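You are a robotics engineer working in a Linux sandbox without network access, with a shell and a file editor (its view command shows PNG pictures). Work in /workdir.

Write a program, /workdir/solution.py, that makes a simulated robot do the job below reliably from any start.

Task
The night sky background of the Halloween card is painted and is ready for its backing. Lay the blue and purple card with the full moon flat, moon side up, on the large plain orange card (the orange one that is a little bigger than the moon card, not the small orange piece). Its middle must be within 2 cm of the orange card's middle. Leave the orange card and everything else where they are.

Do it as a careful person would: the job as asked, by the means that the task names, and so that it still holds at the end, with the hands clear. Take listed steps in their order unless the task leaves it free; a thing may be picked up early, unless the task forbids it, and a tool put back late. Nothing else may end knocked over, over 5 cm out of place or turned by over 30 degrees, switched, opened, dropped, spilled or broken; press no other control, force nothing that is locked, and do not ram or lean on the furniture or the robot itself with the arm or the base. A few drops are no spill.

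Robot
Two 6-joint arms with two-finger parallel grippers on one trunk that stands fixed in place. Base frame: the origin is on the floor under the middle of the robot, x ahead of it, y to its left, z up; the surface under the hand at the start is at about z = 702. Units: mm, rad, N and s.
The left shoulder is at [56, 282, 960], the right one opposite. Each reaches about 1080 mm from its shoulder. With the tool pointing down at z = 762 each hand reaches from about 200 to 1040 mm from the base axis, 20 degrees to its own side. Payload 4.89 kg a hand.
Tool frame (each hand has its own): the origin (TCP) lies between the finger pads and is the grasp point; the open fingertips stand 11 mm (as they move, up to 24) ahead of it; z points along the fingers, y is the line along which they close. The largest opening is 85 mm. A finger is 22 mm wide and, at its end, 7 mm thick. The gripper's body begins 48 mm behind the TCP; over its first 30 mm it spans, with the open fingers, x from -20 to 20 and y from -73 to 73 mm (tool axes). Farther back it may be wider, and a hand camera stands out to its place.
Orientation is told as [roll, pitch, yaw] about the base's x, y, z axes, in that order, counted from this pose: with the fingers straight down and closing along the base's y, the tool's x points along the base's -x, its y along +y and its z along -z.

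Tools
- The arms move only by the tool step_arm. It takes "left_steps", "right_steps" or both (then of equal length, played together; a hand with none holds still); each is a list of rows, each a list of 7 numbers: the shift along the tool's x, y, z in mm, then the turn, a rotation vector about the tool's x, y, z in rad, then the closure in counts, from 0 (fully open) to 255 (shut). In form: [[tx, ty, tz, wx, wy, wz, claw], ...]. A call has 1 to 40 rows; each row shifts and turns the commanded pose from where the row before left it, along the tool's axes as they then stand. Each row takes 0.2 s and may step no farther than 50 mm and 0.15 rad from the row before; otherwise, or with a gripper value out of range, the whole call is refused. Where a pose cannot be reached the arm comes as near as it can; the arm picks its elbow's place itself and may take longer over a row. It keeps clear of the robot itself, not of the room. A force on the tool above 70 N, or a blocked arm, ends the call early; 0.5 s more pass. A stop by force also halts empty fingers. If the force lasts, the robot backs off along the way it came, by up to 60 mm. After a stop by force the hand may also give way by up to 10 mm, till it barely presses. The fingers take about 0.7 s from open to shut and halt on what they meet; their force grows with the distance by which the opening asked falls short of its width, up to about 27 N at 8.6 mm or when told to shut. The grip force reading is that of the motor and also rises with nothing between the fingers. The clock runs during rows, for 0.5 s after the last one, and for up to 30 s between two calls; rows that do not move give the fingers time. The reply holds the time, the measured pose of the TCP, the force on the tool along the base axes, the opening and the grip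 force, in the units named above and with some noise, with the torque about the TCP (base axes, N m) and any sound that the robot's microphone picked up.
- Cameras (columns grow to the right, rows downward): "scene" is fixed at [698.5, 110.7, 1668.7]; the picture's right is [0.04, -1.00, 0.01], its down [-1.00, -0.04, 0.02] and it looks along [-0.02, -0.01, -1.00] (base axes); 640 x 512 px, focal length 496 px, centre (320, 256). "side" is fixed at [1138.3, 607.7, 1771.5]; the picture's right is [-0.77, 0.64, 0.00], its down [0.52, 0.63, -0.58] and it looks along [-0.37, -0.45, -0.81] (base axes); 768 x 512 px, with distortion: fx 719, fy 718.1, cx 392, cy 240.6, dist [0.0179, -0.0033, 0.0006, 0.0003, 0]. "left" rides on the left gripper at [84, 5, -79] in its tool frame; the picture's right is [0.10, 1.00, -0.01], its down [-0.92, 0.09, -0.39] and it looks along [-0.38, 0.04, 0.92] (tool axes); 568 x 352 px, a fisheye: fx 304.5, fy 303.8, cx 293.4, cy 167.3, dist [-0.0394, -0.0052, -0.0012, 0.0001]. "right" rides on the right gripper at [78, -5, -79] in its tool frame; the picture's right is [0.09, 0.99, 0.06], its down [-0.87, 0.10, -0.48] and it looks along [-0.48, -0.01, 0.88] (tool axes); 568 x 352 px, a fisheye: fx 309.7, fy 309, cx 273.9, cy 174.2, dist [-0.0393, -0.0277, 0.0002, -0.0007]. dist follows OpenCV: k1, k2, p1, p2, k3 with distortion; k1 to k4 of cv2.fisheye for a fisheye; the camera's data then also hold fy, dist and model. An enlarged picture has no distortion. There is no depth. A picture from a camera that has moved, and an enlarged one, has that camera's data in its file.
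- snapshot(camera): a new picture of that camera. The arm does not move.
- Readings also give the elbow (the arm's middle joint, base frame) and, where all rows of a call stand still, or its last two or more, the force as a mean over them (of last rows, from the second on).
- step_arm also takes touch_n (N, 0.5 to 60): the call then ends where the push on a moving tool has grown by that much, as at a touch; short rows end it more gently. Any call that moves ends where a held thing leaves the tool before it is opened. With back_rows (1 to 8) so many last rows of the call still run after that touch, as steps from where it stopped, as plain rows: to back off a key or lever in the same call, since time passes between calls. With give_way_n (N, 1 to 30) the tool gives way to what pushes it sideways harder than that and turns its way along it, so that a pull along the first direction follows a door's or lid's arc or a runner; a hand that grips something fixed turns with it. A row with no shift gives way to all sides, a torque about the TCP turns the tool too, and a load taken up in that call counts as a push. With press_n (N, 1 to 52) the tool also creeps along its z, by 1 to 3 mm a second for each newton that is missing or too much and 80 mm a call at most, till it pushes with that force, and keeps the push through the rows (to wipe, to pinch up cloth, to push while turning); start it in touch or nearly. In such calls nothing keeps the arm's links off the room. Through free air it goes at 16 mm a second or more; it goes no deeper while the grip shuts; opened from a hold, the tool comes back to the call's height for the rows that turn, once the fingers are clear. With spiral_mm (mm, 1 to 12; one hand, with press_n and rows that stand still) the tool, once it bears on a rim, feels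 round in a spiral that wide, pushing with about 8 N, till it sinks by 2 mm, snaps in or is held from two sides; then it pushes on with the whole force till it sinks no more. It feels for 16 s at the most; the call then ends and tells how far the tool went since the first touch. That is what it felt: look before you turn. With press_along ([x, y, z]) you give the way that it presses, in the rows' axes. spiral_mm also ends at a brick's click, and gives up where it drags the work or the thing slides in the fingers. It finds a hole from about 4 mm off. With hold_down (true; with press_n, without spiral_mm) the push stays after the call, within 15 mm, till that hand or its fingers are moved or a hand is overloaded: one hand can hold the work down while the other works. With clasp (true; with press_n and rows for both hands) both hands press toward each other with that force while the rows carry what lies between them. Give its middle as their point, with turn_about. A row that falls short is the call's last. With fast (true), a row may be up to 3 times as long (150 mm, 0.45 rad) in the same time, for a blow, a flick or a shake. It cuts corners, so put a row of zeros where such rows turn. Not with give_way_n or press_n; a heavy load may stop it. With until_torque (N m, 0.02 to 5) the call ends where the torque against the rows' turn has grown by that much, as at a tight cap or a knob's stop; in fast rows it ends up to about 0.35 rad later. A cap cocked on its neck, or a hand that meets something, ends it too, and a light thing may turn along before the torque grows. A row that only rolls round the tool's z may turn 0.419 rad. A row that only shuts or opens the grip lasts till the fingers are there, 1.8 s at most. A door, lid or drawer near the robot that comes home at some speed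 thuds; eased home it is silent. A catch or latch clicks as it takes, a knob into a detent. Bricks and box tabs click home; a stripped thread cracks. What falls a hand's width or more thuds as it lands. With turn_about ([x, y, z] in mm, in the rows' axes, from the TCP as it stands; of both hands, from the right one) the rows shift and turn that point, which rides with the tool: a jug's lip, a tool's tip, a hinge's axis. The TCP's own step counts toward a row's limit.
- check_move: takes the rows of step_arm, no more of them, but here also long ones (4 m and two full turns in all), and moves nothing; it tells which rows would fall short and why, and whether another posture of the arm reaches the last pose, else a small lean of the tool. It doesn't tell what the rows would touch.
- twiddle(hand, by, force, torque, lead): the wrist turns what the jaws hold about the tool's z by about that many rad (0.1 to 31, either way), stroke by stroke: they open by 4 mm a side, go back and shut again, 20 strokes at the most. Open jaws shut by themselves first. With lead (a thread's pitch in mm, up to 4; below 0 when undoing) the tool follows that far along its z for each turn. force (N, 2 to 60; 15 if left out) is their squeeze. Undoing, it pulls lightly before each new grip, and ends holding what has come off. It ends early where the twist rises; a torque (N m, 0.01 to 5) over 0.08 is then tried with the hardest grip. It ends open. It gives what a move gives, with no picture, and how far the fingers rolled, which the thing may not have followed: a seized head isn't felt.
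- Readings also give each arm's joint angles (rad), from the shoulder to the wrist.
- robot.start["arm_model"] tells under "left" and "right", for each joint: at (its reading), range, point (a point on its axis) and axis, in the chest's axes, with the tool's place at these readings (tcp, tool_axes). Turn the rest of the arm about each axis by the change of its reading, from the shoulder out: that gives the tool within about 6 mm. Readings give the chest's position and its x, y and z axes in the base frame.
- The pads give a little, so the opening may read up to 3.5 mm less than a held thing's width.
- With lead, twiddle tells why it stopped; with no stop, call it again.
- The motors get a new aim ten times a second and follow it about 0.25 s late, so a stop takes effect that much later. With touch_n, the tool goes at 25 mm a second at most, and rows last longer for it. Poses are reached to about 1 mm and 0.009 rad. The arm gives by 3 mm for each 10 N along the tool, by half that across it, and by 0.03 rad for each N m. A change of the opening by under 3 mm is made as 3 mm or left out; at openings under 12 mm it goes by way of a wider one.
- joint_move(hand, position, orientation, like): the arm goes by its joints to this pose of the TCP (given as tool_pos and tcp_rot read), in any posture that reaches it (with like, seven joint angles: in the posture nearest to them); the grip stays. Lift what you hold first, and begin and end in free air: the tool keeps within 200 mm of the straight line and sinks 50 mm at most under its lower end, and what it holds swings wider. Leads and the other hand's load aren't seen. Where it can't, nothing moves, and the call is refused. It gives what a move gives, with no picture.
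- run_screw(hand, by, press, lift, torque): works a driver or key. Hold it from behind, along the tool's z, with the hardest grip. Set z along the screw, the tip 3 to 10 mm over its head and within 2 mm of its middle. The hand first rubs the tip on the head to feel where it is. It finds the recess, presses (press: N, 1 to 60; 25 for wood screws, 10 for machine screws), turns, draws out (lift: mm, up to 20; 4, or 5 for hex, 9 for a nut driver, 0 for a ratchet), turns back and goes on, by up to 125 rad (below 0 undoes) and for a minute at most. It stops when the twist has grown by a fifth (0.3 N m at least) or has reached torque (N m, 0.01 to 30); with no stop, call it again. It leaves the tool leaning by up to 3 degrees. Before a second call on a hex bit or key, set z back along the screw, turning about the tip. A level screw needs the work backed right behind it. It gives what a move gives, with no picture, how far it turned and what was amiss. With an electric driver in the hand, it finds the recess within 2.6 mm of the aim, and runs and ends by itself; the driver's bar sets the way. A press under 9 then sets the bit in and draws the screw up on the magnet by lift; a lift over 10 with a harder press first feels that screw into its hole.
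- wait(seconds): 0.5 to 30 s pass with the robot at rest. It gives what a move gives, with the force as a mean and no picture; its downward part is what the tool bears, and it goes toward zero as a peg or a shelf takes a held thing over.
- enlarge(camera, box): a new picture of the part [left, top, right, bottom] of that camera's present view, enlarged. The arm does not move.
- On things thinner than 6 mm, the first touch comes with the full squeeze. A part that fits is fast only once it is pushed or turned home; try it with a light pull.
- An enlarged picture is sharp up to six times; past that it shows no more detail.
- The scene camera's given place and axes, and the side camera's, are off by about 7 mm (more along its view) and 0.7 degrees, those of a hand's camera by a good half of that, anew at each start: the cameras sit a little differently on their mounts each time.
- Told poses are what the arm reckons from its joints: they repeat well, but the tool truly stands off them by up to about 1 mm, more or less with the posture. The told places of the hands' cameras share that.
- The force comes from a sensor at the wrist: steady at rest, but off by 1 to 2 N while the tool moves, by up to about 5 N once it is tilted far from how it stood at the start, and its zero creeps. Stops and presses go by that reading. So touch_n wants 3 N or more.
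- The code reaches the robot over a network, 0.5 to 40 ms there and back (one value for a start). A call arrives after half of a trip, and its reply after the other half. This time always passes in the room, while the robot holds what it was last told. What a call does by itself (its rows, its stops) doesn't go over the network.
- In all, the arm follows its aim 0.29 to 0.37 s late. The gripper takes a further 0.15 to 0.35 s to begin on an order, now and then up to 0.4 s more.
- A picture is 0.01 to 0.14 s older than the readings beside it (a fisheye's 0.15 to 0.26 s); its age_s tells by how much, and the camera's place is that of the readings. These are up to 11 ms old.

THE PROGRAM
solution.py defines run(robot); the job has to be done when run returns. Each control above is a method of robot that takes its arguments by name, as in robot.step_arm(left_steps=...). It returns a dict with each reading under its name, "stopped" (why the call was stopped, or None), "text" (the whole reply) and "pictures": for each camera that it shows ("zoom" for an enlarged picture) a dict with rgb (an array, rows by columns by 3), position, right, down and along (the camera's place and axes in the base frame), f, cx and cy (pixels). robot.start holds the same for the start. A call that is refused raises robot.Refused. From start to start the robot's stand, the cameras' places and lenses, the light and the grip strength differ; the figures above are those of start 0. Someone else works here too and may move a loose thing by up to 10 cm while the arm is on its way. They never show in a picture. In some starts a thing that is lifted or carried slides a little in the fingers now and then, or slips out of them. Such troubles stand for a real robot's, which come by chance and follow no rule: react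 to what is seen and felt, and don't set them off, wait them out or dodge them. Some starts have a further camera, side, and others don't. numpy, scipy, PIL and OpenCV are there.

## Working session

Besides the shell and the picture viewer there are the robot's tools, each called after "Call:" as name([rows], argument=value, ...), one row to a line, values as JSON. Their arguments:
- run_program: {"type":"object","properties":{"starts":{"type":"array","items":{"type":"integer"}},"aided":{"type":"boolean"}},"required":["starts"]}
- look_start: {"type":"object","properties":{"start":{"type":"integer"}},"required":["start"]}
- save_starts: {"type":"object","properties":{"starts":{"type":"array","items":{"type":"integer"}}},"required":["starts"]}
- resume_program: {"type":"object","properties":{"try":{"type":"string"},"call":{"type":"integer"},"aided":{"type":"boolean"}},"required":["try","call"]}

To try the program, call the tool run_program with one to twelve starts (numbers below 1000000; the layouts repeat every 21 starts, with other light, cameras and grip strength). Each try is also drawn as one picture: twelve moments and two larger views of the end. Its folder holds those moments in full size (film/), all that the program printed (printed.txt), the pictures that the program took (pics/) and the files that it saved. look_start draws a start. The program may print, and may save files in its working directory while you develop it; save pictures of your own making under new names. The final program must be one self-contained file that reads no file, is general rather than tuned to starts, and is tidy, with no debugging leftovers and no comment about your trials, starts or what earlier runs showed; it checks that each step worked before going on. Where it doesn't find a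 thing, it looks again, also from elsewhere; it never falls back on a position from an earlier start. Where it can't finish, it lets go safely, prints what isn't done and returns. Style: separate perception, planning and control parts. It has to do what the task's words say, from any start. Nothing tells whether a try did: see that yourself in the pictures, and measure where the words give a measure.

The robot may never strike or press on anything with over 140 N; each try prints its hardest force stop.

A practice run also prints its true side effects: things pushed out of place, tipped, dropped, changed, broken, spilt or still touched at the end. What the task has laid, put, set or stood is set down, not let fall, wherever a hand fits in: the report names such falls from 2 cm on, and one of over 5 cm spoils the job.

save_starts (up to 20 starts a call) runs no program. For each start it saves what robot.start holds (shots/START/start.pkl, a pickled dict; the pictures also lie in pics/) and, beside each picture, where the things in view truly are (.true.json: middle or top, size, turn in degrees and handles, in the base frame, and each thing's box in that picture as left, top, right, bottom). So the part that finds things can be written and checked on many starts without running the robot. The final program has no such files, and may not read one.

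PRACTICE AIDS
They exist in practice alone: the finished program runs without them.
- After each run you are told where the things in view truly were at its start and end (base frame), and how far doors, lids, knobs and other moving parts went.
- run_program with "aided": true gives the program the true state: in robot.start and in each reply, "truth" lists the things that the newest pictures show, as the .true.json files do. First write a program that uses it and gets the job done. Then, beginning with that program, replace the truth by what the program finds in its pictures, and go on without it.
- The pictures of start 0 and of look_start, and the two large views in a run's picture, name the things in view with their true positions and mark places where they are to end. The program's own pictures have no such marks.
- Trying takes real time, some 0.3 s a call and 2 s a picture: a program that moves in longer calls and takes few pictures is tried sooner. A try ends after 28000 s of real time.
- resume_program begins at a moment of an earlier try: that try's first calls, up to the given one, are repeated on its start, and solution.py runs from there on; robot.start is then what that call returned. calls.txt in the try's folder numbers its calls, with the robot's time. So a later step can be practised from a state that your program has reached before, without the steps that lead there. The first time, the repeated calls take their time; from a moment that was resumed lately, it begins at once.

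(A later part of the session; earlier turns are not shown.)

Call:
run_program(starts=[0,20], aided=true)

```text
start 0: the program ran to its end; ended at 149 s after 89 calls; force stops 0; side effects: glass mat was pushed out of place; picture: runs/007_start0/film.png
truly, at the start (base frame, mm): night sky card middle [956.0, 228.0, 708.0], turned 150.0 degrees; orange backing card middle [640.0, -33.0, 702.0], turned -97.0 degrees; black cardstock strip middle [842.0, -263.0, 702.0], its own corners [[827.0, -211.0, 702.0], [837.0, -316.0, 702.0], [859.0, -314.0, 702.0], [844.0, -210.0, 702.0]], 100% lying open; black cardstock sheet middle [876.0, -260.0, 702.0], its own corners [[844.0, -210.0, 702.0], [859.0, -314.0, 702.0], [904.0, -310.0, 702.0], [894.0, -205.0, 702.0]], 100% lying open; purple ink pad lid middle [915.0, -113.0, 719.0], turned -61.0 degrees; glue tape runner middle [959.0, -289.0, 710.0], turned 31.0 degrees; purple ink pad middle [915.0, -113.0, 713.0], turned -61.0 degrees; punch ram middle [933.0, -439.0, 733.0], slid to -0.0 (shut 0.0, open 8.0); circle punch lever middle [946.0, -451.0, 753.0], turned to -0.0 degrees (shut 0.0, open 7.0); yellow card strip middle [872.0, -487.0, 702.0], turned -84.0 degrees; white card blank middle [843.0, 478.0, 702.0], turned -87.0 degrees; circle punch middle [946.0, -452.0, 731.0], turned -134.0 degrees; white pencil middle [965.0, -85.0, 711.0], turned 138.0 degrees; silver card strip middle [875.0, -541.0, 702.0], turned -91.0 degrees; crossbones die middle [996.0, -52.0, 708.0], turned -87.0 degrees; black card blank middle [918.0, 489.0, 702.0], turned -88.0 degrees
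truly, at the end (base frame, mm): night sky card middle [646.0, -32.0, 702.0], turned 84.0 degrees; orange backing card middle [657.0, -32.0, 702.0], turned -96.0 degrees; purple ink pad lid middle [867.0, -107.0, 719.0], turned -57.0 degrees; purple ink pad middle [867.0, -107.0, 713.0], turned -57.0 degrees; white pencil middle [915.0, -75.0, 711.0], turned 143.0 degrees; paper ghost middle [915.0, 4.0, 708.0], turned -83.0 degrees; yellow card strip middle [872.0, -487.0, 702.0], turned -84.0 degrees; black cardstock strip middle [842.0, -263.0, 702.0], its own corners [[827.0, -211.0, 702.0], [837.0, -316.0, 702.0], [859.0, -314.0, 702.0], [844.0, -210.0, 702.0]], 100% lying open; paper pumpkin middle [931.0, 48.0, 708.0], turned -83.0 degrees; crossbones die middle [943.0, -40.0, 708.0], turned -83.0 degrees; silver card strip middle [875.0, -541.0, 702.0], turned -91.0 degrees; punch ram middle [933.0, -439.0, 733.0], slid to -0.0 (shut 0.0, open 8.0); circle punch lever middle [946.0, -451.0, 753.0], turned to -0.0 degrees (shut 0.0, open 7.0); fine paint brush middle [938.0, 78.0, 711.0], turned 39.0 degrees; black cardstock sheet middle [876.0, -260.0, 702.0], its own corners [[844.0, -210.0, 702.0], [859.0, -314.0, 702.0], [904.0, -310.0, 702.0], [894.0, -205.0, 702.0]], 100% lying open; bat die middle [955.0, -11.0, 708.0], turned -83.0 degrees
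truly, parts that move: punch ram slides from 0 (shut) to 8 (open) mm: -0 at the start, -0 to -0 on the way, -0 at the end; circle punch lever turns from 0 (shut) to 7 (open) degrees: -0 at the start, -0 to -0 on the way, -0 at the end
 p[533.1, -20.0, 723.1] F[0.1, -0.4, -0.3] T[0.02, 0.03, 0.02] q4 1.939 q6 1.751  M[602, -28, 702] y-6 t0 [702, 703] O[640, -33] y-7 ink[867, -107] 
   76 snapshot left  M[602, -28, 702] y-6 t0 [702, 703] O[640, -33] y-7 ink[867, -107]
   77 133.7s l {'touch': 30} p[572.7, -25.2, 724.2] F[-1.3, -0.2, 3.2] T[0.02, 0.05, 0.01] q4 1.843 q6 1.751  M[628, -31, 703] y-6 t1 [702, 705] O[652, -32] y-5 ink[867, -107] 
   78 134.5s l  p[573.1, -25.3, 753.1] F[0.4, -0.4, -0.3] T[0.05, 0.06, 0.0] q4 1.85 q6 1.752  M[628, -31, 702] y-6 t0 [702, 703] O[652, -32] y-5 ink[867, -107] 
   79 135.9s l  p[623.0, -33.2, 872.2] F[0.2, -0.3, -0.5] T[0.02, 0.03, -0.01] q4 1.382 q6 1.571  M[628, -31, 702] y-6 t0 [702, 703] O[652, -32] y-5 ink[867, -107] 
   80 snapshot left  M[628, -31, 702] y-6 t0 [702, 703] O[652, -32] y-5 ink[867, -107]
  LOOK M [627.7 -31.1] y-5.9 134.8x103.4 z702.4 O [649.6 -31.4] y-5.7 138.4x107.9 z702.4 mat -50.3 6.0 tab 85.9 2.2
Step: square the card up
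   81 138.0s l  p[593.0, 84.7, 737.3] F[0.2, -0.1, 0.1] T[0.01, 0.07, 0.02] q4 2.018 q6 1.691  M[628, -31, 702] y-6 t0 [702, 703] O[652, -32] y-5 ink[867, -107] 
   82 140.5s l {'touch': 3.5} p[591.2, 83.4, 723.9] F[0.6, -0.8, 0.6] T[0.08, 0.06, 0.04] q4 2.016 q6 1.693  M[628, -31, 702] y-6 t0 [702, 703] O[652, -32] y-5 ink[867, -107] row 10 (left hand): the force on the tool changed by as much as 
   83 142.8s l  p[557.3, -23.6, 730.7] F[0.3, 0.0, 0.0] T[-0.02, 0.05, 0.0] q4 1.878 q6 1.765  M[628, -31, 702] y-6 t0 [702, 703] O[652, -32] y-5 ink[867, -107] 
   84 143.8s l {'touch': 8} p[558.5, -23.5, 723.4] F[-0.1, 0.1, -0.5] T[-0.04, 0.0, 0.0] q4 1.873 q6 1.763  M[628, -31, 702] y-6 t0 [702, 703] O[652, -32] y-5 ink[867, -107] 
   85 snapshot left  M[628, -31, 702] y-6 t0 [702, 703] O[652, -32] y-5 ink[867, -107]
   86 146.4s l {'touch': 30} p[581.7, -25.3, 724.0] F[-2.9, 0.2, 3.2] T[0.0, -0.07, 0.03] q4 1.819 q6 1.761  M[646, -32, 705] y-6 t2 [702, 708] O[657, -32] y-6 ink[867, -107] 
   87 147.3s l  p[582.1, -24.8, 752.3] F[0.4, -0.2, -0.9] T[0.0, 0.01, 0.01] q4 1.827 q6 1.759  M[646, -32, 702] y-6 t0 [702, 703] O[657, -32] y-6 ink[867, -107] 
   88 148.7s l  p[632.2, -32.4, 873.2] F[0.5, -0.4, 0.2] T[0.06, 0.08, -0.02] q4 1.356 q6 1.569  M[646, -32, 702] y-6 t0 [702, 703] O[657, -32] y-6 ink[867, -107] 
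   89 snapshot left  M[646, -32, 702] y-6 t0 [702, 703] O[657, -32] y-6 ink[867, -107]
  LOOK M [646.9 -31.2] y-6.0 134.8x103.4 z702.4 O [649.6 -31.4] y-5.7 138.4x107.9 z702.4 mat -53.2 5.7 tab 85.9 2.2

start 20: the program ran to its end; ended at 309 s after 200 calls; force stops 0; side effects: none; picture: runs/007_start20/film.png
truly, at the start (base frame, mm): night sky card middle [906.0, 158.0, 832.0], turned -68.0 degrees; orange backing card middle [520.0, -87.0, 826.0], turned -78.0 degrees; black cardstock strip middle [721.0, -388.0, 826.0], its own corners [[709.0, -328.0, 826.0], [709.0, -448.0, 826.0], [734.0, -448.0, 826.0], [728.0, -328.0, 826.0]], 100% lying open; purple ink pad lid middle [820.0, -226.0, 847.0], turned -67.0 degrees; purple ink pad middle [820.0, -226.0, 839.0], turned -67.0 degrees; black cardstock sheet middle [760.0, -388.0, 826.0], its own corners [[729.0, -328.0, 826.0], [735.0, -448.0, 826.0], [786.0, -448.0, 826.0], [786.0, -328.0, 826.0]], 100% lying open; white card blank middle [809.0, 456.0, 826.0], turned -79.0 degrees; white pencil middle [879.0, -200.0, 836.0], turned 133.0 degrees
truly, at the end (base frame, mm): night sky card middle [520.0, -90.0, 826.0], turned -79.0 degrees; orange backing card middle [523.0, -87.0, 826.0], turned -79.0 degrees; punch ram middle [756.0, -529.0, 861.0], slid to -0.0 (shut 0.0, open 9.0); circle punch lever middle [776.0, -532.0, 884.0], turned to -0.0 degrees (shut 0.0, open 7.0); black cardstock strip middle [721.0, -388.0, 826.0], its own corners [[709.0, -328.0, 826.0], [709.0, -448.0, 826.0], [734.0, -448.0, 826.0], [728.0, -328.0, 826.0]], 100% lying open; black cardstock sheet middle [760.0, -388.0, 826.0], its own corners [[729.0, -328.0, 826.0], [735.0, -448.0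, 826.0], [786.0, -448.0, 826.0], [786.0, -328.0, 826.0]], 100% lying open; circle punch middle [777.0, -532.0, 859.0], turned -97.0 degrees; yellow card strip middle [730.0, -644.0, 826.0], turned -90.0 degrees; purple ink pad lid middle [820.0, -226.0, 847.0], turned -67.0 degrees; purple ink pad middle [820.0, -226.0, 839.0], turned -67.0 degrees; silver card strip middle [727.0, -706.0, 826.0], turned -97.0 degrees; white pencil middle [879.0, -200.0, 836.0], turned 133.0 degrees; paper ghost middle [896.0, -112.0, 832.0], turned -93.0 degrees; glue tape runner middle [909.0, -401.0, 835.0], turned 31.0 degrees; paper pumpkin middle [922.0, -65.0, 832.0], turned -93.0 degrees
truly, parts that move: punch ram slides from 0 (shut) to 9 (open) mm: -0 at the start, -0 to -0 on the way, -0 at the end; circle punch lever turns from 0 (shut) to 7 (open) degrees: -0 at the start, -0 to -0 on the way, -0 at the end
 F[0.3, -1.3, 1.0] T[0.16, 0.06, 0.1] q4 1.805 q6 1.944  M[488, -93, 826] y15 t0 [826, 826] O[520, -87] y12 ink[820, -226] 
   187 snapshot left  M[488, -93, 826] y15 t0 [826, 826] O[520, -87] y12 ink[820, -226]
   188 294.9s l {'touch': 30} p[446.4, -107.5, 847.9] F[-1.1, -0.6, 2.9] T[0.06, 0.08, 0.06] q4 1.782 q6 1.937  M[517, -91, 836] y11 t8 [826, 846] O[523, -87] y11 ink[820, -226] 
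   189 295.7s l  p[446.8, -107.6, 877.0] F[0.2, -0.8, 0.2] T[0.08, 0.01, 0.08] q4 1.765 q6 1.939  M[517, -91, 826] y11 t0 [826, 826] O[523, -87] y11 ink[820, -226] 
   190 297.1s l  p[503.9, -87.9, 996.1] F[0.1, -0.5, 0.2] T[0.08, 0.0, -0.03] q4 1.396 q6 1.571  M[517, -91, 826] y11 t0 [826, 826] O[523, -87] y11 ink[820, -226] 
   191 snapshot left  M[517, -91, 826] y11 t0 [826, 826] O[523, -87] y11 ink[820, -226]
  LOOK M [516.8 -88.8] y10.6 149.3x112.5 z825.7 O [522.7 -86.2] y10.6 155.6x121.5 z825.7 mat -32.5 -3.0 tab 92.7 -3.3
Step: square the card up
   192 299.1s l  p[469.9, 50.4, 861.2] F[-0.1, -1.3, 1.2] T[0.16, 0.03, 0.12] q4 2.135 q6 1.866  M[517, -91, 826] y11 t0 [826, 826] O[523, -87] y11 ink[820, -226] 
   193 301.7s l {'touch': 3.5} p[470.1, 50.5, 847.6] F[0.2, -0.2, 0.9] T[0.03, 0.03, 0.05] q4 2.142 q6 1.866  M[517, -91, 826] y11 t0 [826, 826] O[523, -87] y11 ink[820, -226] row 10 (left hand): the force on the tool changed by as much as 
   194 304.3s l  p[441.0, -103.9, 853.9] F[1.0, -0.7, 1.0] T[0.08, 0.16, 0.08] q4 1.799 q6 1.939  M[517, -91, 826] y11 t0 [826, 826] O[523, -87] y11 ink[820, -226] 
   195 305.4s l {'touch': 8} p[441.0, -102.6, 847.7] F[1.0, -0.7, 3.6] T[0.02, 0.15, 0.11] q4 1.808 q6 1.937  M[517, -91, 826] y11 t0 [826, 826] O[523, -87] y11 ink[820, -226] 
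   196 snapshot left  M[517, -91, 826] y11 t0 [826, 826] O[523, -87] y11 ink[820, -226]
   197 306.8s l {'touch': 30} p[445.9, -102.0, 847.4] F[-2.8, -0.9, 5.6] T[0.11, 0.08, 0.1] q4 1.799 q6 1.925  M[519, -90, 826] y11 t0 [826, 826] O[523, -87] y11 ink[820, -226] 
   198 307.7s l  p[447.0, -100.9, 874.7] F[0.5, -0.2, 0.2] T[0.04, 0.04, 0.01] q4 1.785 q6 1.925  M[520, -90, 826] y11 t0 [826, 826] O[523, -87] y11 ink[820, -226] 
   199 309.2s l  p[502.9, -87.1, 996.6] F[-0.3, -0.1, 0.1] T[0.03, -0.04, -0.01] q4 1.4 q6 1.569  M[520, -90, 826] y11 t0 [826, 826] O[523, -87] y11 ink[820, -226] 
   200 snapshot left  M[520, -90, 826] y11 t0 [826, 826] O[523, -87] y11 ink[820, -226]
  LOOK M [520.2 -89.5] y10.4 149.3x112.5 z825.7 O [522.7 -86.2] y10.6 155.6x121.5 z825.7 mat -32.5 -3.0 tab 92.7 -3.3
```

```bash
cd /workdir/dev && wc -l p*.py dbg.py && cat p0_head.py p1_perc.py
```

```text
  107 p0_head.py
  291 p1_perc.py
  268 p2_plan.py
  299 p3_ctrl.py
   39 dbg.py
 1004 total
"""Lay the moon card flat on the large orange card.

The card is too thin to be pinched where it lies. The left hand slides it off the
craft mat and part way over the table's front edge, takes it there by its faces
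and lays it on the orange card. The right hand watches and squares it up.

Lengths are in mm, angles in rad, forces in N, places in the base frame.
"""
from dataclasses import dataclass, replace
from itertools import chain, product

import cv2
import numpy as np
from scipy.ndimage import gaussian_filter1d
from scipy.optimize import least_squares
from scipy.spatial.transform import Rotation


class Trouble(Exception):
    """A step of the job that could not be done."""


# ---------------------------------------------------------------- geometry

UP = np.array([0.0, 0.0, 1.0])
rad = np.radians


def heading(angle):
    return np.array([np.cos(angle), np.sin(angle)])


def bearing(vector):
    return float(np.arctan2(vector[1], vector[0]))


def fold(angle):
    """The angle of an undirected line, between -90 and 90 degrees."""
    return (angle + np.pi / 2) % np.pi - np.pi / 2


def at_height(xy, z):
    xy = np.asarray(xy, float)
    return np.concatenate([xy, np.full(xy.shape[:-1] + (1,), float(z))], -1)


def turn(axis, angle):
    return Rotation.from_euler(axis, angle).as_matrix()


@dataclass(frozen=True)
class Card:
    """A level rectangle; yaw is the direction of its long sides."""
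    middle: np.ndarray
    yaw: float
    length: float
    width: float
    z: float

    @property
    def axes(self):
        return np.array([heading(self.yaw), heading(self.yaw + np.pi / 2)])

    @property
    def half(self):
        return np.array([self.length, self.width]) / 2

    @property
    def corners(self):
        return self.place(self.half * [[1, 1], [-1, 1], [-1, -1], [1, -1]])

    def place(self, own):
        return self.middle + np.asarray(own, float) @ self.axes

    def own(self, xy):
        return (np.asarray(xy)[..., :2] - self.middle) @ self.axes.T

    def depth(self, xy):
        """How far points lie inside the outline; negative outside."""
        return (self.half - np.abs(self.own(xy))).min(-1)


@dataclass(frozen=True)
class Edge:
    """A straight front edge; yaw is the direction across it, away from the robot."""
    point: np.ndarray
    yaw: float

    @property
    def inward(self):
        return heading(self.yaw)

    @property
    def leftward(self):
        return heading(self.yaw + np.pi / 2)

    def depth(self, xy):
        return (np.asarray(xy)[..., :2] - self.point) @ self.inward

    def along(self, xy):
        return (np.asarray(xy)[..., :2] - self.point) @ self.leftward

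    def place(self, depth, along):
        return (self.point + np.multiply.outer(depth, self.inward)
                + np.multiply.outer(along, self.leftward))


# -------------------------------------------------------------- perception

CARD_ASPECT = 1.29
SMALLEST_CARD = 95          # long side; the small orange piece is well below this
LARGEST_CARD = 200


class View:
    """A picture and its camera. mount is the camera's error: shift, then turn."""

    def __init__(self, picture, camera, mount=np.zeros(6)):
        self.picture, self.camera = picture, camera
        told = np.array([picture["right"], picture["down"], picture["along"]], float)
        self.position = np.asarray(picture["position"], float) + mount[:3] @ told
        self.axes = Rotation.from_rotvec(mount[3:]).as_matrix() @ told
        self.focal = np.array([picture["f"], picture.get("fy", picture["f"])], float)
        self.centre = np.array([picture["cx"], picture["cy"]], float) - 0.5
        self.fisheye = picture.get("model") == "fisheye"
        self.dist = np.asarray(picture.get("dist", np.zeros(5)), float)

    def remounted(self, mount):
        return View(self.picture, self.camera, mount)

    def pixels(self, points):
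        """Where points show in the picture; far outside it if they are out of view."""
        x, y, z = np.moveaxis((points - self.position) @ self.axes.T, -1, 0)
        radius = np.hypot(x, y) + 1e-9
        angle = np.arctan2(radius, z)
        k = self.dist
        if self.fisheye:
            gain = angle * np.polyval([k[3], k[2], k[1], k[0], 1], angle ** 2) / radius
            u, v = x * gain, y * gain
        else:
            x, y = x / np.maximum(z, 1), y / np.maximum(z, 1)
            r2 = x * x + y * y
            gain = np.polyval([k[4], k[1], k[0], 1], r2)
            u = x * gain + 2 * k[2] * x * y + k[3] * (r2 + 2 * x * x)
            v = y * gain + 2 * k[3] * x * y + k[2] * (r2 + 2 * y * y)
        pixels = np.stack([u, v], -1) * self.focal + self.centre
        return np.where((angle < 1.05)[..., None], pixels, -1e4)

    def rays(self, pixels):
        flat = ((np.reshape(pixels, (-1, 1, 2)) - self.centre) / self.focal).astype(float)
        undistort = cv2.fisheye.undistortPoints if self.fisheye else cv2.undistortPoints
        rays = at_height(undistort(flat, np.eye(3), self.dist)[:, 0], 1) @ self.axes
        return rays / np.linalg.norm(rays, axis=1, keepdims=True)

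    def on_level(self, pixels, z):
        rays = self.rays(pixels)
        return (self.position + rays * (z - self.position[2]) / rays[:, 2:])[:, :2]

    def colours(self, xy, z):
        """The colours at a grid of places on a level; NaN out of view."""
        pixels = self.pixels(at_height(xy, z)).astype(np.float32)
        return cv2.remap(np.asarray(self.picture["rgb"], np.float32), pixels, None,
                         cv2.INTER_LINEAR, borderValue=(np.nan,) * 3)


@dataclass(frozen=True)
class Paint:
    """A colour, told by how far one mix of red, green and blue exceeds another."""
    more: tuple
    less: tuple
    levels: tuple           # thresholds on purity, in the order they are tried
    has_moon: bool

    def excess(self, rgb):
        return rgb @ np.subtract(self.more, self.less).astype(np.float32)

    def purity(self, rgb):
        return self.excess(rgb) / (rgb @ np.add(self.more, self.less).astype(np.float32) + 30)

    def ends(self, inside, outside):
        """Whether two colours can meet at the card's own rim, not at that of a card on top."""
        faint = min(self.levels)
        return (self.purity(inside) > max(0.6 * faint, self.purity(outside) + 0.4 * faint)
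                and (self.has_moon or NIGHT_SKY.purity(outside) < 0.04))


NIGHT_SKY = Paint((0, 0, 1), (0.35, 0.65, 0), (0.08, 0.13, 0.04), True)
ORANGE = Paint((1, 0, 0), (0, 0.7, 0.3), (0.28, 0.35, 0.22), False)


def grid(middle, reach, pitch):
    steps = np.arange(-reach, reach + pitch / 2, pitch)
    return np.stack(np.meshgrid(steps, steps), -1) + middle


def shows_moon(rgb, blob, hull):
    """Whether a blue blob encloses a bright round spot."""
    brightness = rgb.mean(-1)
    bright = hull & ~blob & (brightness > 1.25 * np.median(brightness[blob]))
    radius = cv2.distanceTransform(bright.astype(np.uint8), cv2.DIST_L2, 3).max()
    return np.pi * radius ** 2 > 0.02 * hull.sum()


def patches(view, paint, z, middle, reach, pitch=2.0):
    """The outlines of the patches of a paint on a level, the largest first."""
    places = grid(middle, reach, pitch)
    rgb = cv2.GaussianBlur(np.nan_to_num(view.colours(places, z)), (0, 0), 0.8)
    for level in paint.levels:
        mask = (paint.purity(rgb) > level).astype(np.uint8)
        mask = cv2.morphologyEx(mask, cv2.MORPH_OPEN, np.ones((3, 3), np.uint8))
        _, labels, stats, _ = cv2.connectedComponentsWithStats(mask)
        areas = stats[1:, cv2.CC_STAT_AREA] * pitch ** 2
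        for index in np.argsort(-areas)[:np.sum(areas > 2000)]:
            blob = labels == index + 1
            outline = cv2.convexHull(cv2.findNonZero(blob.astype(np.uint8)))
            hull = cv2.fillConvexPoly(np.zeros_like(mask), outline, 1) > 0
            if not paint.has_moon or shows_moon(rgb, blob, hull):
                yield places[0, 0] + pitch * outline[:, 0]


def box_around(outline, z, yaw=None):
    """The rectangle around an outline: the smallest one, unless its yaw is given."""
    if yaw is None:
        _, (a, b), degrees = cv2.minAreaRect(outline.astype(np.float32))
        yaw = rad(degrees + 90 * (b > a))
    frame = Card(np.zeros(2), fold(yaw), 0, 0, z)
    low, high = frame.own(outline).min(0), frame.own(outline).max(0)
    return Card(frame.place((low + high) / 2), frame.yaw, *(high - low + 2), z)


def completions(outline, like):
    """Ways in which a card of known size may extend beyond the part that shows."""
    yaw = box_around(outline, like.z).yaw
    for part in (box_around(outline, like.z, y) for y in (yaw, yaw + np.pi / 2, like.yaw)):
        missing = like.half - part.half
        if missing.min() > -8:
            for shift in product(*[(-m, m) if m > 5 else (0,) for m in missing]):
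                yield replace(like, middle=part.place(shift), yaw=part.yaw)


def outline_points(view, paint, card, search):
    """Where the paint ends, looked for across each side: places and their sides' normals."""
    across = np.arange(-search - 5, search + 5.01, 0.5)
    found, normals = [], []
    for normal in np.array([[1, 0], [0, 1], [-1, 0], [0, -1]]):
        tangent = normal[::-1]
        feet = card.half * (normal + np.outer(np.linspace(-0.9, 0.9, 100), tangent))
        places = card.place(feet[:, None] + np.outer(across, normal))
        rgb = view.colours(places, card.z).reshape(20, 5, -1, 3).mean(1)
        places = places.reshape(20, 5, -1, 2).mean(1)
        fall = -gaussian_filter1d(paint.excess(rgb), 2.0, axis=1, order=1, mode="nearest")
        fall = np.nan_to_num(fall)
        for row, i in enumerate(fall[:, 10:-10].argmax(1) + 10):
            before, peak, after = fall[row, i - 1:i + 2]
            inside, outside = rgb[row, i - 9:i - 3].mean(0), rgb[row, i + 4:i + 10].mean(0)
            if peak > max(before, after) and paint.ends(inside, outside):
                offset = 0.25 * (before - after) / (before - 2 * peak + after)
                found.append(places[row, i] + offset * normal @ card.axes)
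                normals.append(normal)
    return np.reshape(found, (-1, 2)), np.reshape(normals, (-1, 2))


def outline_errors(card, points, normals):
    return (card.own(points) * normals).sum(1) - np.abs(normals) @ card.half


@dataclass(frozen=True)
class Sighting:
    """A card fitted to its outline in one view."""
    card: Card
    view: View
    pixels: np.ndarray
    normals: np.ndarray


def fit_card(view, paint, card, keep_size):
    """Fit a rough card to the outline in a view; None if too little of it shows."""
    def varied(x):
        size = {} if keep_size else dict(length=x[3], width=x[4])
        return replace(card, middle=x[:2], yaw=x[2], **size)

    for search in (12, 6, 3):
        points, normals = outline_points(view, paint, card, search)
        if len(points) < 25:
            return None
        guess = [*card.middle, card.yaw, card.length, card.width][:3 if keep_size else 5]
        card = varied(least_squares(lambda x: outline_errors(varied(x), points, normals), guess,
                                    loss="cauchy", f_scale=search / 5, x_scale="jac").x)
    good = np.abs(outline_errors(card, points, normals)) < 2.0
    ends = np.array([(normals[good] == sign).sum(0) for sign in (1, -1)]) >= 5
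    fixed = ends.any(0).all() if keep_size else ends.all()
    if good.sum() < 28 or not fixed or abs(card.length / card.width - CARD_ASPECT) > 0.25:
        return None
    return Sighting(card, view, view.pixels(at_height(points[good], card.z)), normals[good])


def find_card(view, paint, z, middle, reach):
    """The card of a paint that shows whole within reach of a place, or None."""
    for outline in patches(view, paint, z, middle, reach):
        rough = box_around(outline, z)
        sighting = SMALLEST_CARD < rough.length < LARGEST_CARD and fit_card(view, paint, rough, False)
        if sighting:
            return sighting
    return None


def find_card_again(view, paint, like, reach):
    """A card seen before, which may have moved or be partly hidden, or None."""
    for outline in patches(view, paint, like.z, like.middle, reach):
        sightings = [fit_card(view, paint, guess, True) for guess in completions(outline, like)]
        sightings = [s for s in sightings if s and s.card.depth(outline).min() > -12]
        if sightings:
            return max(sightings, key=lambda s: len(s.pixels)).card
    return None


def still_there(view, card):
    """Whether the blue in a close view lies where the moon card was seen before."""
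    places = grid(card.middle, 180, 3.0)
    blue = NIGHT_SKY.purity(cv2.blur(np.nan_to_num(view.colours(places, card.z)), (3, 3))) > 0.11
    inside = card.depth(places[blue]) > -8
    return inside.sum() > 100 and inside.mean() > 0.9


def adjust(sightings, z=None):
    """The card and the cameras' mount errors that agree best with all sightings.

    Returns the card, the errors by camera and the misfit of the worst sighting.
    """
    cameras = sorted({s.view.camera for s in sightings})
    spread = np.array([np.array([4, 4, 6, 0.007, 0.007, 0.007]) * (1 if c in ("left", "right") else 1.8)
                       for c in cameras])
    first = sightings[0].card

    def unpack(x):
        card = Card(x[:2], x[2], x[3], x[4], x[5] if z is None else z)
        return card, dict(zip(cameras, x[6:].reshape(-1, 6) * spread))

    def misfits(x):
        card, mounts = unpack(x)
        for s in sightings:
            points = s.view.remounted(mounts[s.view.camera]).on_level(s.pixels, card.z)
            yield outline_errors(card, points, s.normals * np.sign(np.cos(s.card.yaw - first.yaw)))

    def errors(x):
        return np.concatenate([*misfits(x), x[6:], [(x[5] - first.z) / 200]])

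    guess = np.r_[first.middle, first.yaw, first.length, first.width, first.z, np.zeros(spread.size)]
    best = least_squares(errors, guess, x_scale="jac").x
    return (*unpack(best), max(np.sqrt(np.mean(m ** 2)) for m in misfits(best)))


def edge_strips(view, edge, z, depths, span):
    """Colour profiles across an edge, one for each 10 mm of the span along it."""
    count = int((span[1] - span[0]) / 10)
    alongs = np.linspace(*span, count * 5)
    rgb = view.colours(edge.place(depths[None, :], alongs[:, None]), z)
    return alongs.reshape(count, 5).mean(1), rgb.reshape(count, 5, -1, 3).mean(1)


def best_line(edge, alongs, depths, strength, slopes):
    """The straight edge through the most strength (strips by depths), and that strength."""
    pitch = depths[1] - depths[0]
    sums = np.array([np.mean([np.interp(depths + slope * a, depths, row, 0, 0)
                              for a, row in zip(alongs, strength)], 0) for slope in slopes])
    which, i = np.unravel_index(sums.argmax(), sums.shape)
    near = np.abs(depths - (depths[i] + slopes[which] * alongs[:, None])) < 2.5 * pitch
    weights = (strength * near) ** 2 + 1e-12
    slope, depth = np.polyfit(alongs, weights @ depths / weights.sum(1), 1, w=weights.sum(1) ** 0.25)
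    return Edge(edge.place(depth, 0.0), edge.yaw - np.arctan(slope)), sums[which, i]


def find_mat_edge(view, guess, z, search, span):
    """The line where the bare table gives way to the black mat; None if it doesn't show."""
    depths = np.arange(*search, 1.0)
    alongs, rgb = edge_strips(view, guess, z, depths, span)
    brightness = rgb.mean(-1)
    fall = -gaussian_filter1d(brightness, 1.5, axis=1, order=1)
    before, after = np.roll(brightness, 5, 1), np.roll(brightness, -5, 1)
    strength = np.nan_to_num(np.maximum(fall, 0) / (before + 20) * (after < 0.4 * before))
    edge, score = best_line(guess, alongs, depths, strength, np.arange(-0.35, 0.35, 0.007))
    return edge if score > 0.04 else None


def find_table_edge(views, guess, z, search, span):
    """The line where the table's top ends; only that one is in the same place in all views."""
    depths = np.arange(*search, 1.0)
    changes = []
    for view in views:
        alongs, rgb = edge_strips(view, guess, z, depths, span)
        change = np.linalg.norm(gaussian_filter1d(np.log(rgb + 15), 1.5, axis=1, order=1), axis=-1)
        changes.append(np.ma.masked_invalid(change / (change + 0.05)))
    changes = np.ma.stack(changes)
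    strength = changes.min(0).filled(0) * (changes.count(0) >= 2)
    edge, score = best_line(guess, alongs, depths, strength, np.arange(-0.2, 0.2, 0.005))
    return edge if score > 0.15 else None
```

```bash
cd /workdir/dev && cat p2_plan.py
```

```text
# ---------------------------------------------------------------- planning

TOOL_DOWN = np.diag([-1.0, 1.0, -1.0])
FINGER_HALF = np.array([11.0, 7.0])     # half a finger's width, and its thickness
WIDE_OPEN = 85.0
SPREAD = 56.0               # two fingertips this far apart steer the card
LEAN = rad(24)              # stands the fingertips on an edge, with the camera still clear
SHELF_CLEARANCE_X = 280     # the wrist stays ahead of this, clear of the robot's own shelf

MAT_HEIGHT = 6.0
DRAG_FORCE = 5.0
PUSH_FORCE = 8.0
STAGING_DEPTH = 50.0        # of the card's middle on the mat, before it leaves the mat
FINGER_ROOM = 22.0          # what leaning fingertips need between the card and the mat
RUN_UP = 5.0                # a push begins this far from the card
BITE = 21.0                 # how far the pinching fingers reach over the card
EDGE_GAP = 5.0              # the least they keep from the table's edge
OVERHANG = 31.0
CENTRED = 6.0               # along each side of the orange card
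ALLOWED = 20.0


@dataclass(frozen=True)
class Pose:
    """The place of the TCP and the tool's axes, as columns."""
    position: np.ndarray
    axes: np.ndarray

    def shifted(self, by):
        return Pose(self.position + by, self.axes)


@dataclass(frozen=True)
class Stroke:
    """Fingertips set down at the first pose and led through the others, pressing down."""
    purpose: str
    poses: list
    opening: float
    force: float
    feel_at: Pose = None    # for a start beyond the table's edge: where to feel its height


@dataclass
class Scene:
    orange: Card
    moon: Card
    table: Edge
    mat: Edge

    @property
    def z(self):
        return self.orange.z


class Reach:
    """What an arm reaches with its tool pointing more or less down."""

    def __init__(self, model, chest):
        point, axis = np.array(model["point"]), np.array(model["axis"])
        self.base = point[0] + chest
        self.offset = (point[0] - point[5]) @ axis[1]
        self.tool = abs((model["tcp"] - point[5]) @ axis[6])
        self.wrist = abs((model["tcp"] - point[5]) @ axis[5])
        self.span = sum(np.linalg.norm(np.cross(point[j] - point[i], axis[1])) for i, j in ((1, 3), (3, 4)))

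    def outward(self, xy):
        return bearing(xy[:2] - self.base[:2])

    def allows(self, *poses):
        return all(self.stretch(pose) < self.span - 10 for pose in poses)

    def stretch(self, pose):
        wrist = pose.position - self.tool * pose.axes[:, 2] - self.base
        plane = bearing(wrist) + np.arcsin(np.clip(self.offset / np.hypot(*wrist[:2]), -1, 1))
        normal = at_height(heading(plane + np.pi / 2), 0)
        link = np.cross(pose.axes[:, 2], normal)
        return np.linalg.norm(np.cross(wrist - self.wrist * link / np.linalg.norm(link), normal))


def tip_lead(opening):
    """How far the fingertips stand ahead of the TCP."""
    return np.interp(opening, [0, 25, 52, 70, 85], [24, 23.2, 20, 16, 11])


def stance(xy, z, yaw, opening=SPREAD, lean=LEAN, roll=0.0):
    """The pose that stands the lowest edge of the fingertips on a spot, pointing toward yaw."""
    axes = turn("z", yaw) @ turn("y", -lean) @ turn("z", roll) @ TOOL_DOWN
    lowest = np.r_[-FINGER_HALF * np.sign(axes[2, :2].round(3)), tip_lead(opening)]
    return Pose(at_height(xy, z) - axes @ lowest, axes)


def viewpoint(reach, xy, z, yaw=0.0, distance=170.0, lean=0.0):
    """A pose that shows a card at a place to the hand's camera, clear of the open fingers."""
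    for yaw, lean in [(yaw, lean)] + [(reach.outward(xy), rad(d)) for d in range(10, 60, 10)]:
        axes = turn("z", yaw) @ turn("y", -lean) @ TOOL_DOWN
        pose = Pose(at_height(xy, z) + axes @ [20, 0, -distance], axes)
        if reach.allows(pose):
            return pose
    raise Trouble("a card lies too far away to be looked at")


def working_yaw(scene):
    """The turn given to the moon card: that of the orange card, as far as the pinch allows."""
    return scene.table.yaw + np.clip(fold(scene.orange.yaw - scene.table.yaw), -rad(18), rad(18))


def lane(scene):
    """Where along the table's edge the moon card is pushed over it: left of the orange card."""
    turned = replace(scene.moon, yaw=working_yaw(scene))
    return scene.table.along(scene.orange.corners).max() + np.ptp(scene.table.along(turned.corners)) / 2 + 20


def side_facing(card, direction):
    """The side of a card that best faces a direction: its outward yaw, middle and length."""
    quarters = round((direction - card.yaw) / (np.pi / 2))
    yaw = card.yaw + quarters * np.pi / 2
    return yaw, card.middle + heading(yaw) * card.half[quarters % 2], 2 * card.half[(quarters + 1) % 2]


def overlap(scene):
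    """The part of the moon card that lies over the orange card."""
    return np.mean(scene.orange.depth(scene.moon.place(grid(0, 1, 0.05) * scene.moon.half)) > 0)


def plan_draw_nearer(scene, reach):
    """For a card far back: draw it in with the tip of the shut hand, stretched out."""
    moon = scene.moon
    outward = reach.outward(moon.middle)
    spots = moon.place(grid(0, 1, 0.25) * (moon.half - 14)).reshape(-1, 2)
    for lean, spot in product(rad([35, 42, 50]), sorted(spots, key=lambda s: -moon.depth(s))):
        poses = [stance(xy, moon.z, outward, 0.0, lean, np.pi / 2)
                 for xy in (spot, spot + staging_place(scene) - moon.middle)]
        if reach.allows(*poses):
            return Stroke("draw the card nearer", poses, 0.0, DRAG_FORCE)
    raise Trouble("the moon card is out of reach")


def staging_place(scene):
    along = scene.mat.along(scene.table.place(0.0, lane(scene) + 45))
    return scene.mat.place(STAGING_DEPTH, along)


def plan_on_mat(scene, reach):
    """The card slides easily on the mat, so fingertips on its face drag and turn it."""
    moon, mat = scene.moon, scene.mat
    twist = fold(working_yaw(scene) - moon.yaw)
    staging = staging_place(scene)
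    if mat.depth(moon.middle) > 25 and (abs(twist) > rad(15) or np.linalg.norm(staging - moon.middle) > 30):
        yaw = reach.outward(moon.middle)
        poses = [stance(moon.middle, moon.z, yaw - twist / 2),
                 stance((moon.middle + staging) / 2, moon.z, yaw - twist / 4),
                 stance(staging, moon.z, yaw + twist / 2)]
        if not reach.allows(*poses):
            return plan_draw_nearer(scene, reach)
        return Stroke("turn the card on the mat", poses, SPREAD, DRAG_FORCE)
    _, rear, _ = side_facing(moon, mat.yaw)
    spot = moon.middle + 0.3 * (rear - moon.middle)
    off_mat = spot - mat.inward * mat.depth(moon.corners).max()
    poses = [stance(spot, scene.z + MAT_HEIGHT, mat.yaw)]
    if mat.depth(spot) > 0:
        poses = [stance(spot, scene.z + MAT_HEIGHT, mat.yaw - np.clip(twist, -rad(15), rad(15))),
                 stance(spot - mat.inward * mat.depth(spot), scene.z + MAT_HEIGHT, mat.yaw)]
    poses += [stance(off_mat, scene.z + 0.6 * MAT_HEIGHT, mat.yaw),
              stance(off_mat - 8 * mat.inward, scene.z + 1, mat.yaw),
              stance(off_mat - 55 * mat.inward, scene.z + 1, mat.yaw)]
    return Stroke("drag the card off the mat", poses, SPREAD, DRAG_FORCE)


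def push(purpose, scene, outward, start, end):
    """Fingertips that slide on the table and push the card's side that faces outward."""
    poses = [stance(xy, scene.z, fold(outward - rad(-45)) + rad(-45)) for xy in (start, end)]
    if scene.table.depth(start) > 14:
        return Stroke(purpose, poses, SPREAD, PUSH_FORCE)
    beside = scene.table.along(np.vstack([scene.moon.corners, scene.orange.corners])).max() + 55
    feel_at = poses[0].shifted(at_height(scene.table.place(30.0, beside) - start, 0))
    return Stroke(purpose, poses, SPREAD, PUSH_FORCE, feel_at)


def pinch_spot(scene):
    """The spot on the card's near side by which it is taken."""
    yaw, middle, length = side_facing(scene.moon, scene.table.yaw + np.pi)
    return middle + heading(yaw - np.pi / 2) * (length / 2 - 30)


def can_pinch(scene):
    return -scene.table.depth(pinch_spot(scene)) > 0.8 * BITE + EDGE_GAP


def plan_on_table(scene):
    """The table holds the card as well as the fingertips do, so it is pushed by its sides."""
    moon, table = scene.moon, scene.table
    yaw, rear, _ = side_facing(moon, table.yaw)
    tips = rear + np.outer([-1, 1], heading(yaw + np.pi / 2)) * (SPREAD / 2 + FINGER_HALF[1])
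    lacking = FINGER_ROOM + scene.mat.depth(tips).max()
    astray = table.along(moon.middle) - lane(scene)
    if lacking > 0:
        sideways = (lacking + 4) / np.tan(rad(25))
        sense = 1 if astray > sideways - 25 else -1
        yaw, side, _ = side_facing(moon, table.yaw + sense * np.pi / 2)
        start = side + RUN_UP * heading(yaw) + 10 * heading(yaw - sense * np.pi / 2)
        end = start - RUN_UP * heading(yaw) - sense * sideways * table.leftward - (lacking + 4) * table.inward
        return push("push the card clear of the mat", scene, yaw, start, end)
    forward = min(table.depth(pinch_spot(scene)) + OVERHANG, table.depth(moon.middle) - 18)
    if forward < 2:
        raise Trouble("the moon card can't be brought far enough over the table's edge")
    if forward > 70:
        forward -= 35
    sideways = np.clip(astray, -0.25 * forward, 0.25 * forward)
    end = rear - forward * table.inward - sideways * table.leftward
    return push("push the card to the table's edge", scene, yaw, rear + RUN_UP * heading(yaw), end)


def plan_square_up(scene):
    """Push the side that sticks out most up to the orange card's rim; None once centred."""
    moon, orange = scene.moon, scene.orange
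    offset = orange.own(moon.middle)
    if np.abs(offset).max() < CENTRED:
        return None
    yaw, rim, _ = side_facing(orange, bearing(moon.middle - orange.middle))
    _, side, _ = side_facing(moon, yaw)
    outward = heading(yaw)
    start = side + outward * (((moon.corners - side) @ outward).max() + RUN_UP)
    travel = min((moon.middle - orange.middle) @ outward, (side - rim) @ outward - 1.0)
    across = heading(yaw + np.pi / 2)
    sideways = np.clip((moon.middle - orange.middle) @ across, -0.25 * travel, 0.25 * travel)
    return push("square the card up", scene, yaw, start, side - travel * outward - sideways * across)


def level_axes(yaw):
    """The tool pointing level toward yaw, one finger over the other, the camera on its right."""
    return np.column_stack([at_height(heading(yaw - np.pi / 2), 0), -UP, at_height(heading(yaw), 0)])


def finger_depth(table, pose):
    """How far the foremost corner of a level hand's shut fingers lies within the table's edge."""
    x, _, z = table.inward @ pose.axes[:2]
    return table.depth(pose.position) + abs(x) * FINGER_HALF[0] + z * tip_lead(0)


def plan_pinch(scene):
    """The pose that holds the overhanging side. Near tables need the hand more aslant."""
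    table = scene.table
    spot = pinch_spot(scene)
    nearest = min(spot[0], table.place(-OVERHANG, table.along(scene.orange.middle))[0])
    slant = np.arccos(np.clip((nearest - SHELF_CLEARANCE_X) / 242, 0, 1))
    yaw = table.yaw - np.clip(slant + table.yaw, rad(35), rad(58))
    pose = Pose(at_height(spot, scene.z + 1.5), level_axes(yaw))
    wanted = min(table.depth(spot) + BITE, -EDGE_GAP)
    return pose.shifted(at_height(table.inward * (wanted - finger_depth(table, pose)), 0))


def beside_card(table, pose):
    """Where a level hand is clear of the card that it holds at a pose."""
    return pose.shifted(at_height(70 * table.leftward - 14 * table.inward, 0))


def plan_lay(scene, held, grip):
    """The pose that lays the held card as far onto the orange card as the lower finger allows."""
    table, orange = scene.table, scene.orange
    slant = table.yaw - bearing(grip.axes[:, 2])
    twist = np.clip(fold(working_yaw(scene) - held.yaw), max(slant - rad(60), -rad(15)), rad(8))
    laid = replace(held, middle=orange.middle, yaw=held.yaw + twist)
    pose = Pose(at_height(laid.place(held.own(grip.position)), scene.z + 2.0), turn("z", twist) @ grip.axes)
    lengthwise = heading(working_yaw(scene))
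    back = max(finger_depth(table, pose) + EDGE_GAP, 0) / (lengthwise @ table.inward)
    return pose.shifted(at_height(-back * lengthwise, 0))
```

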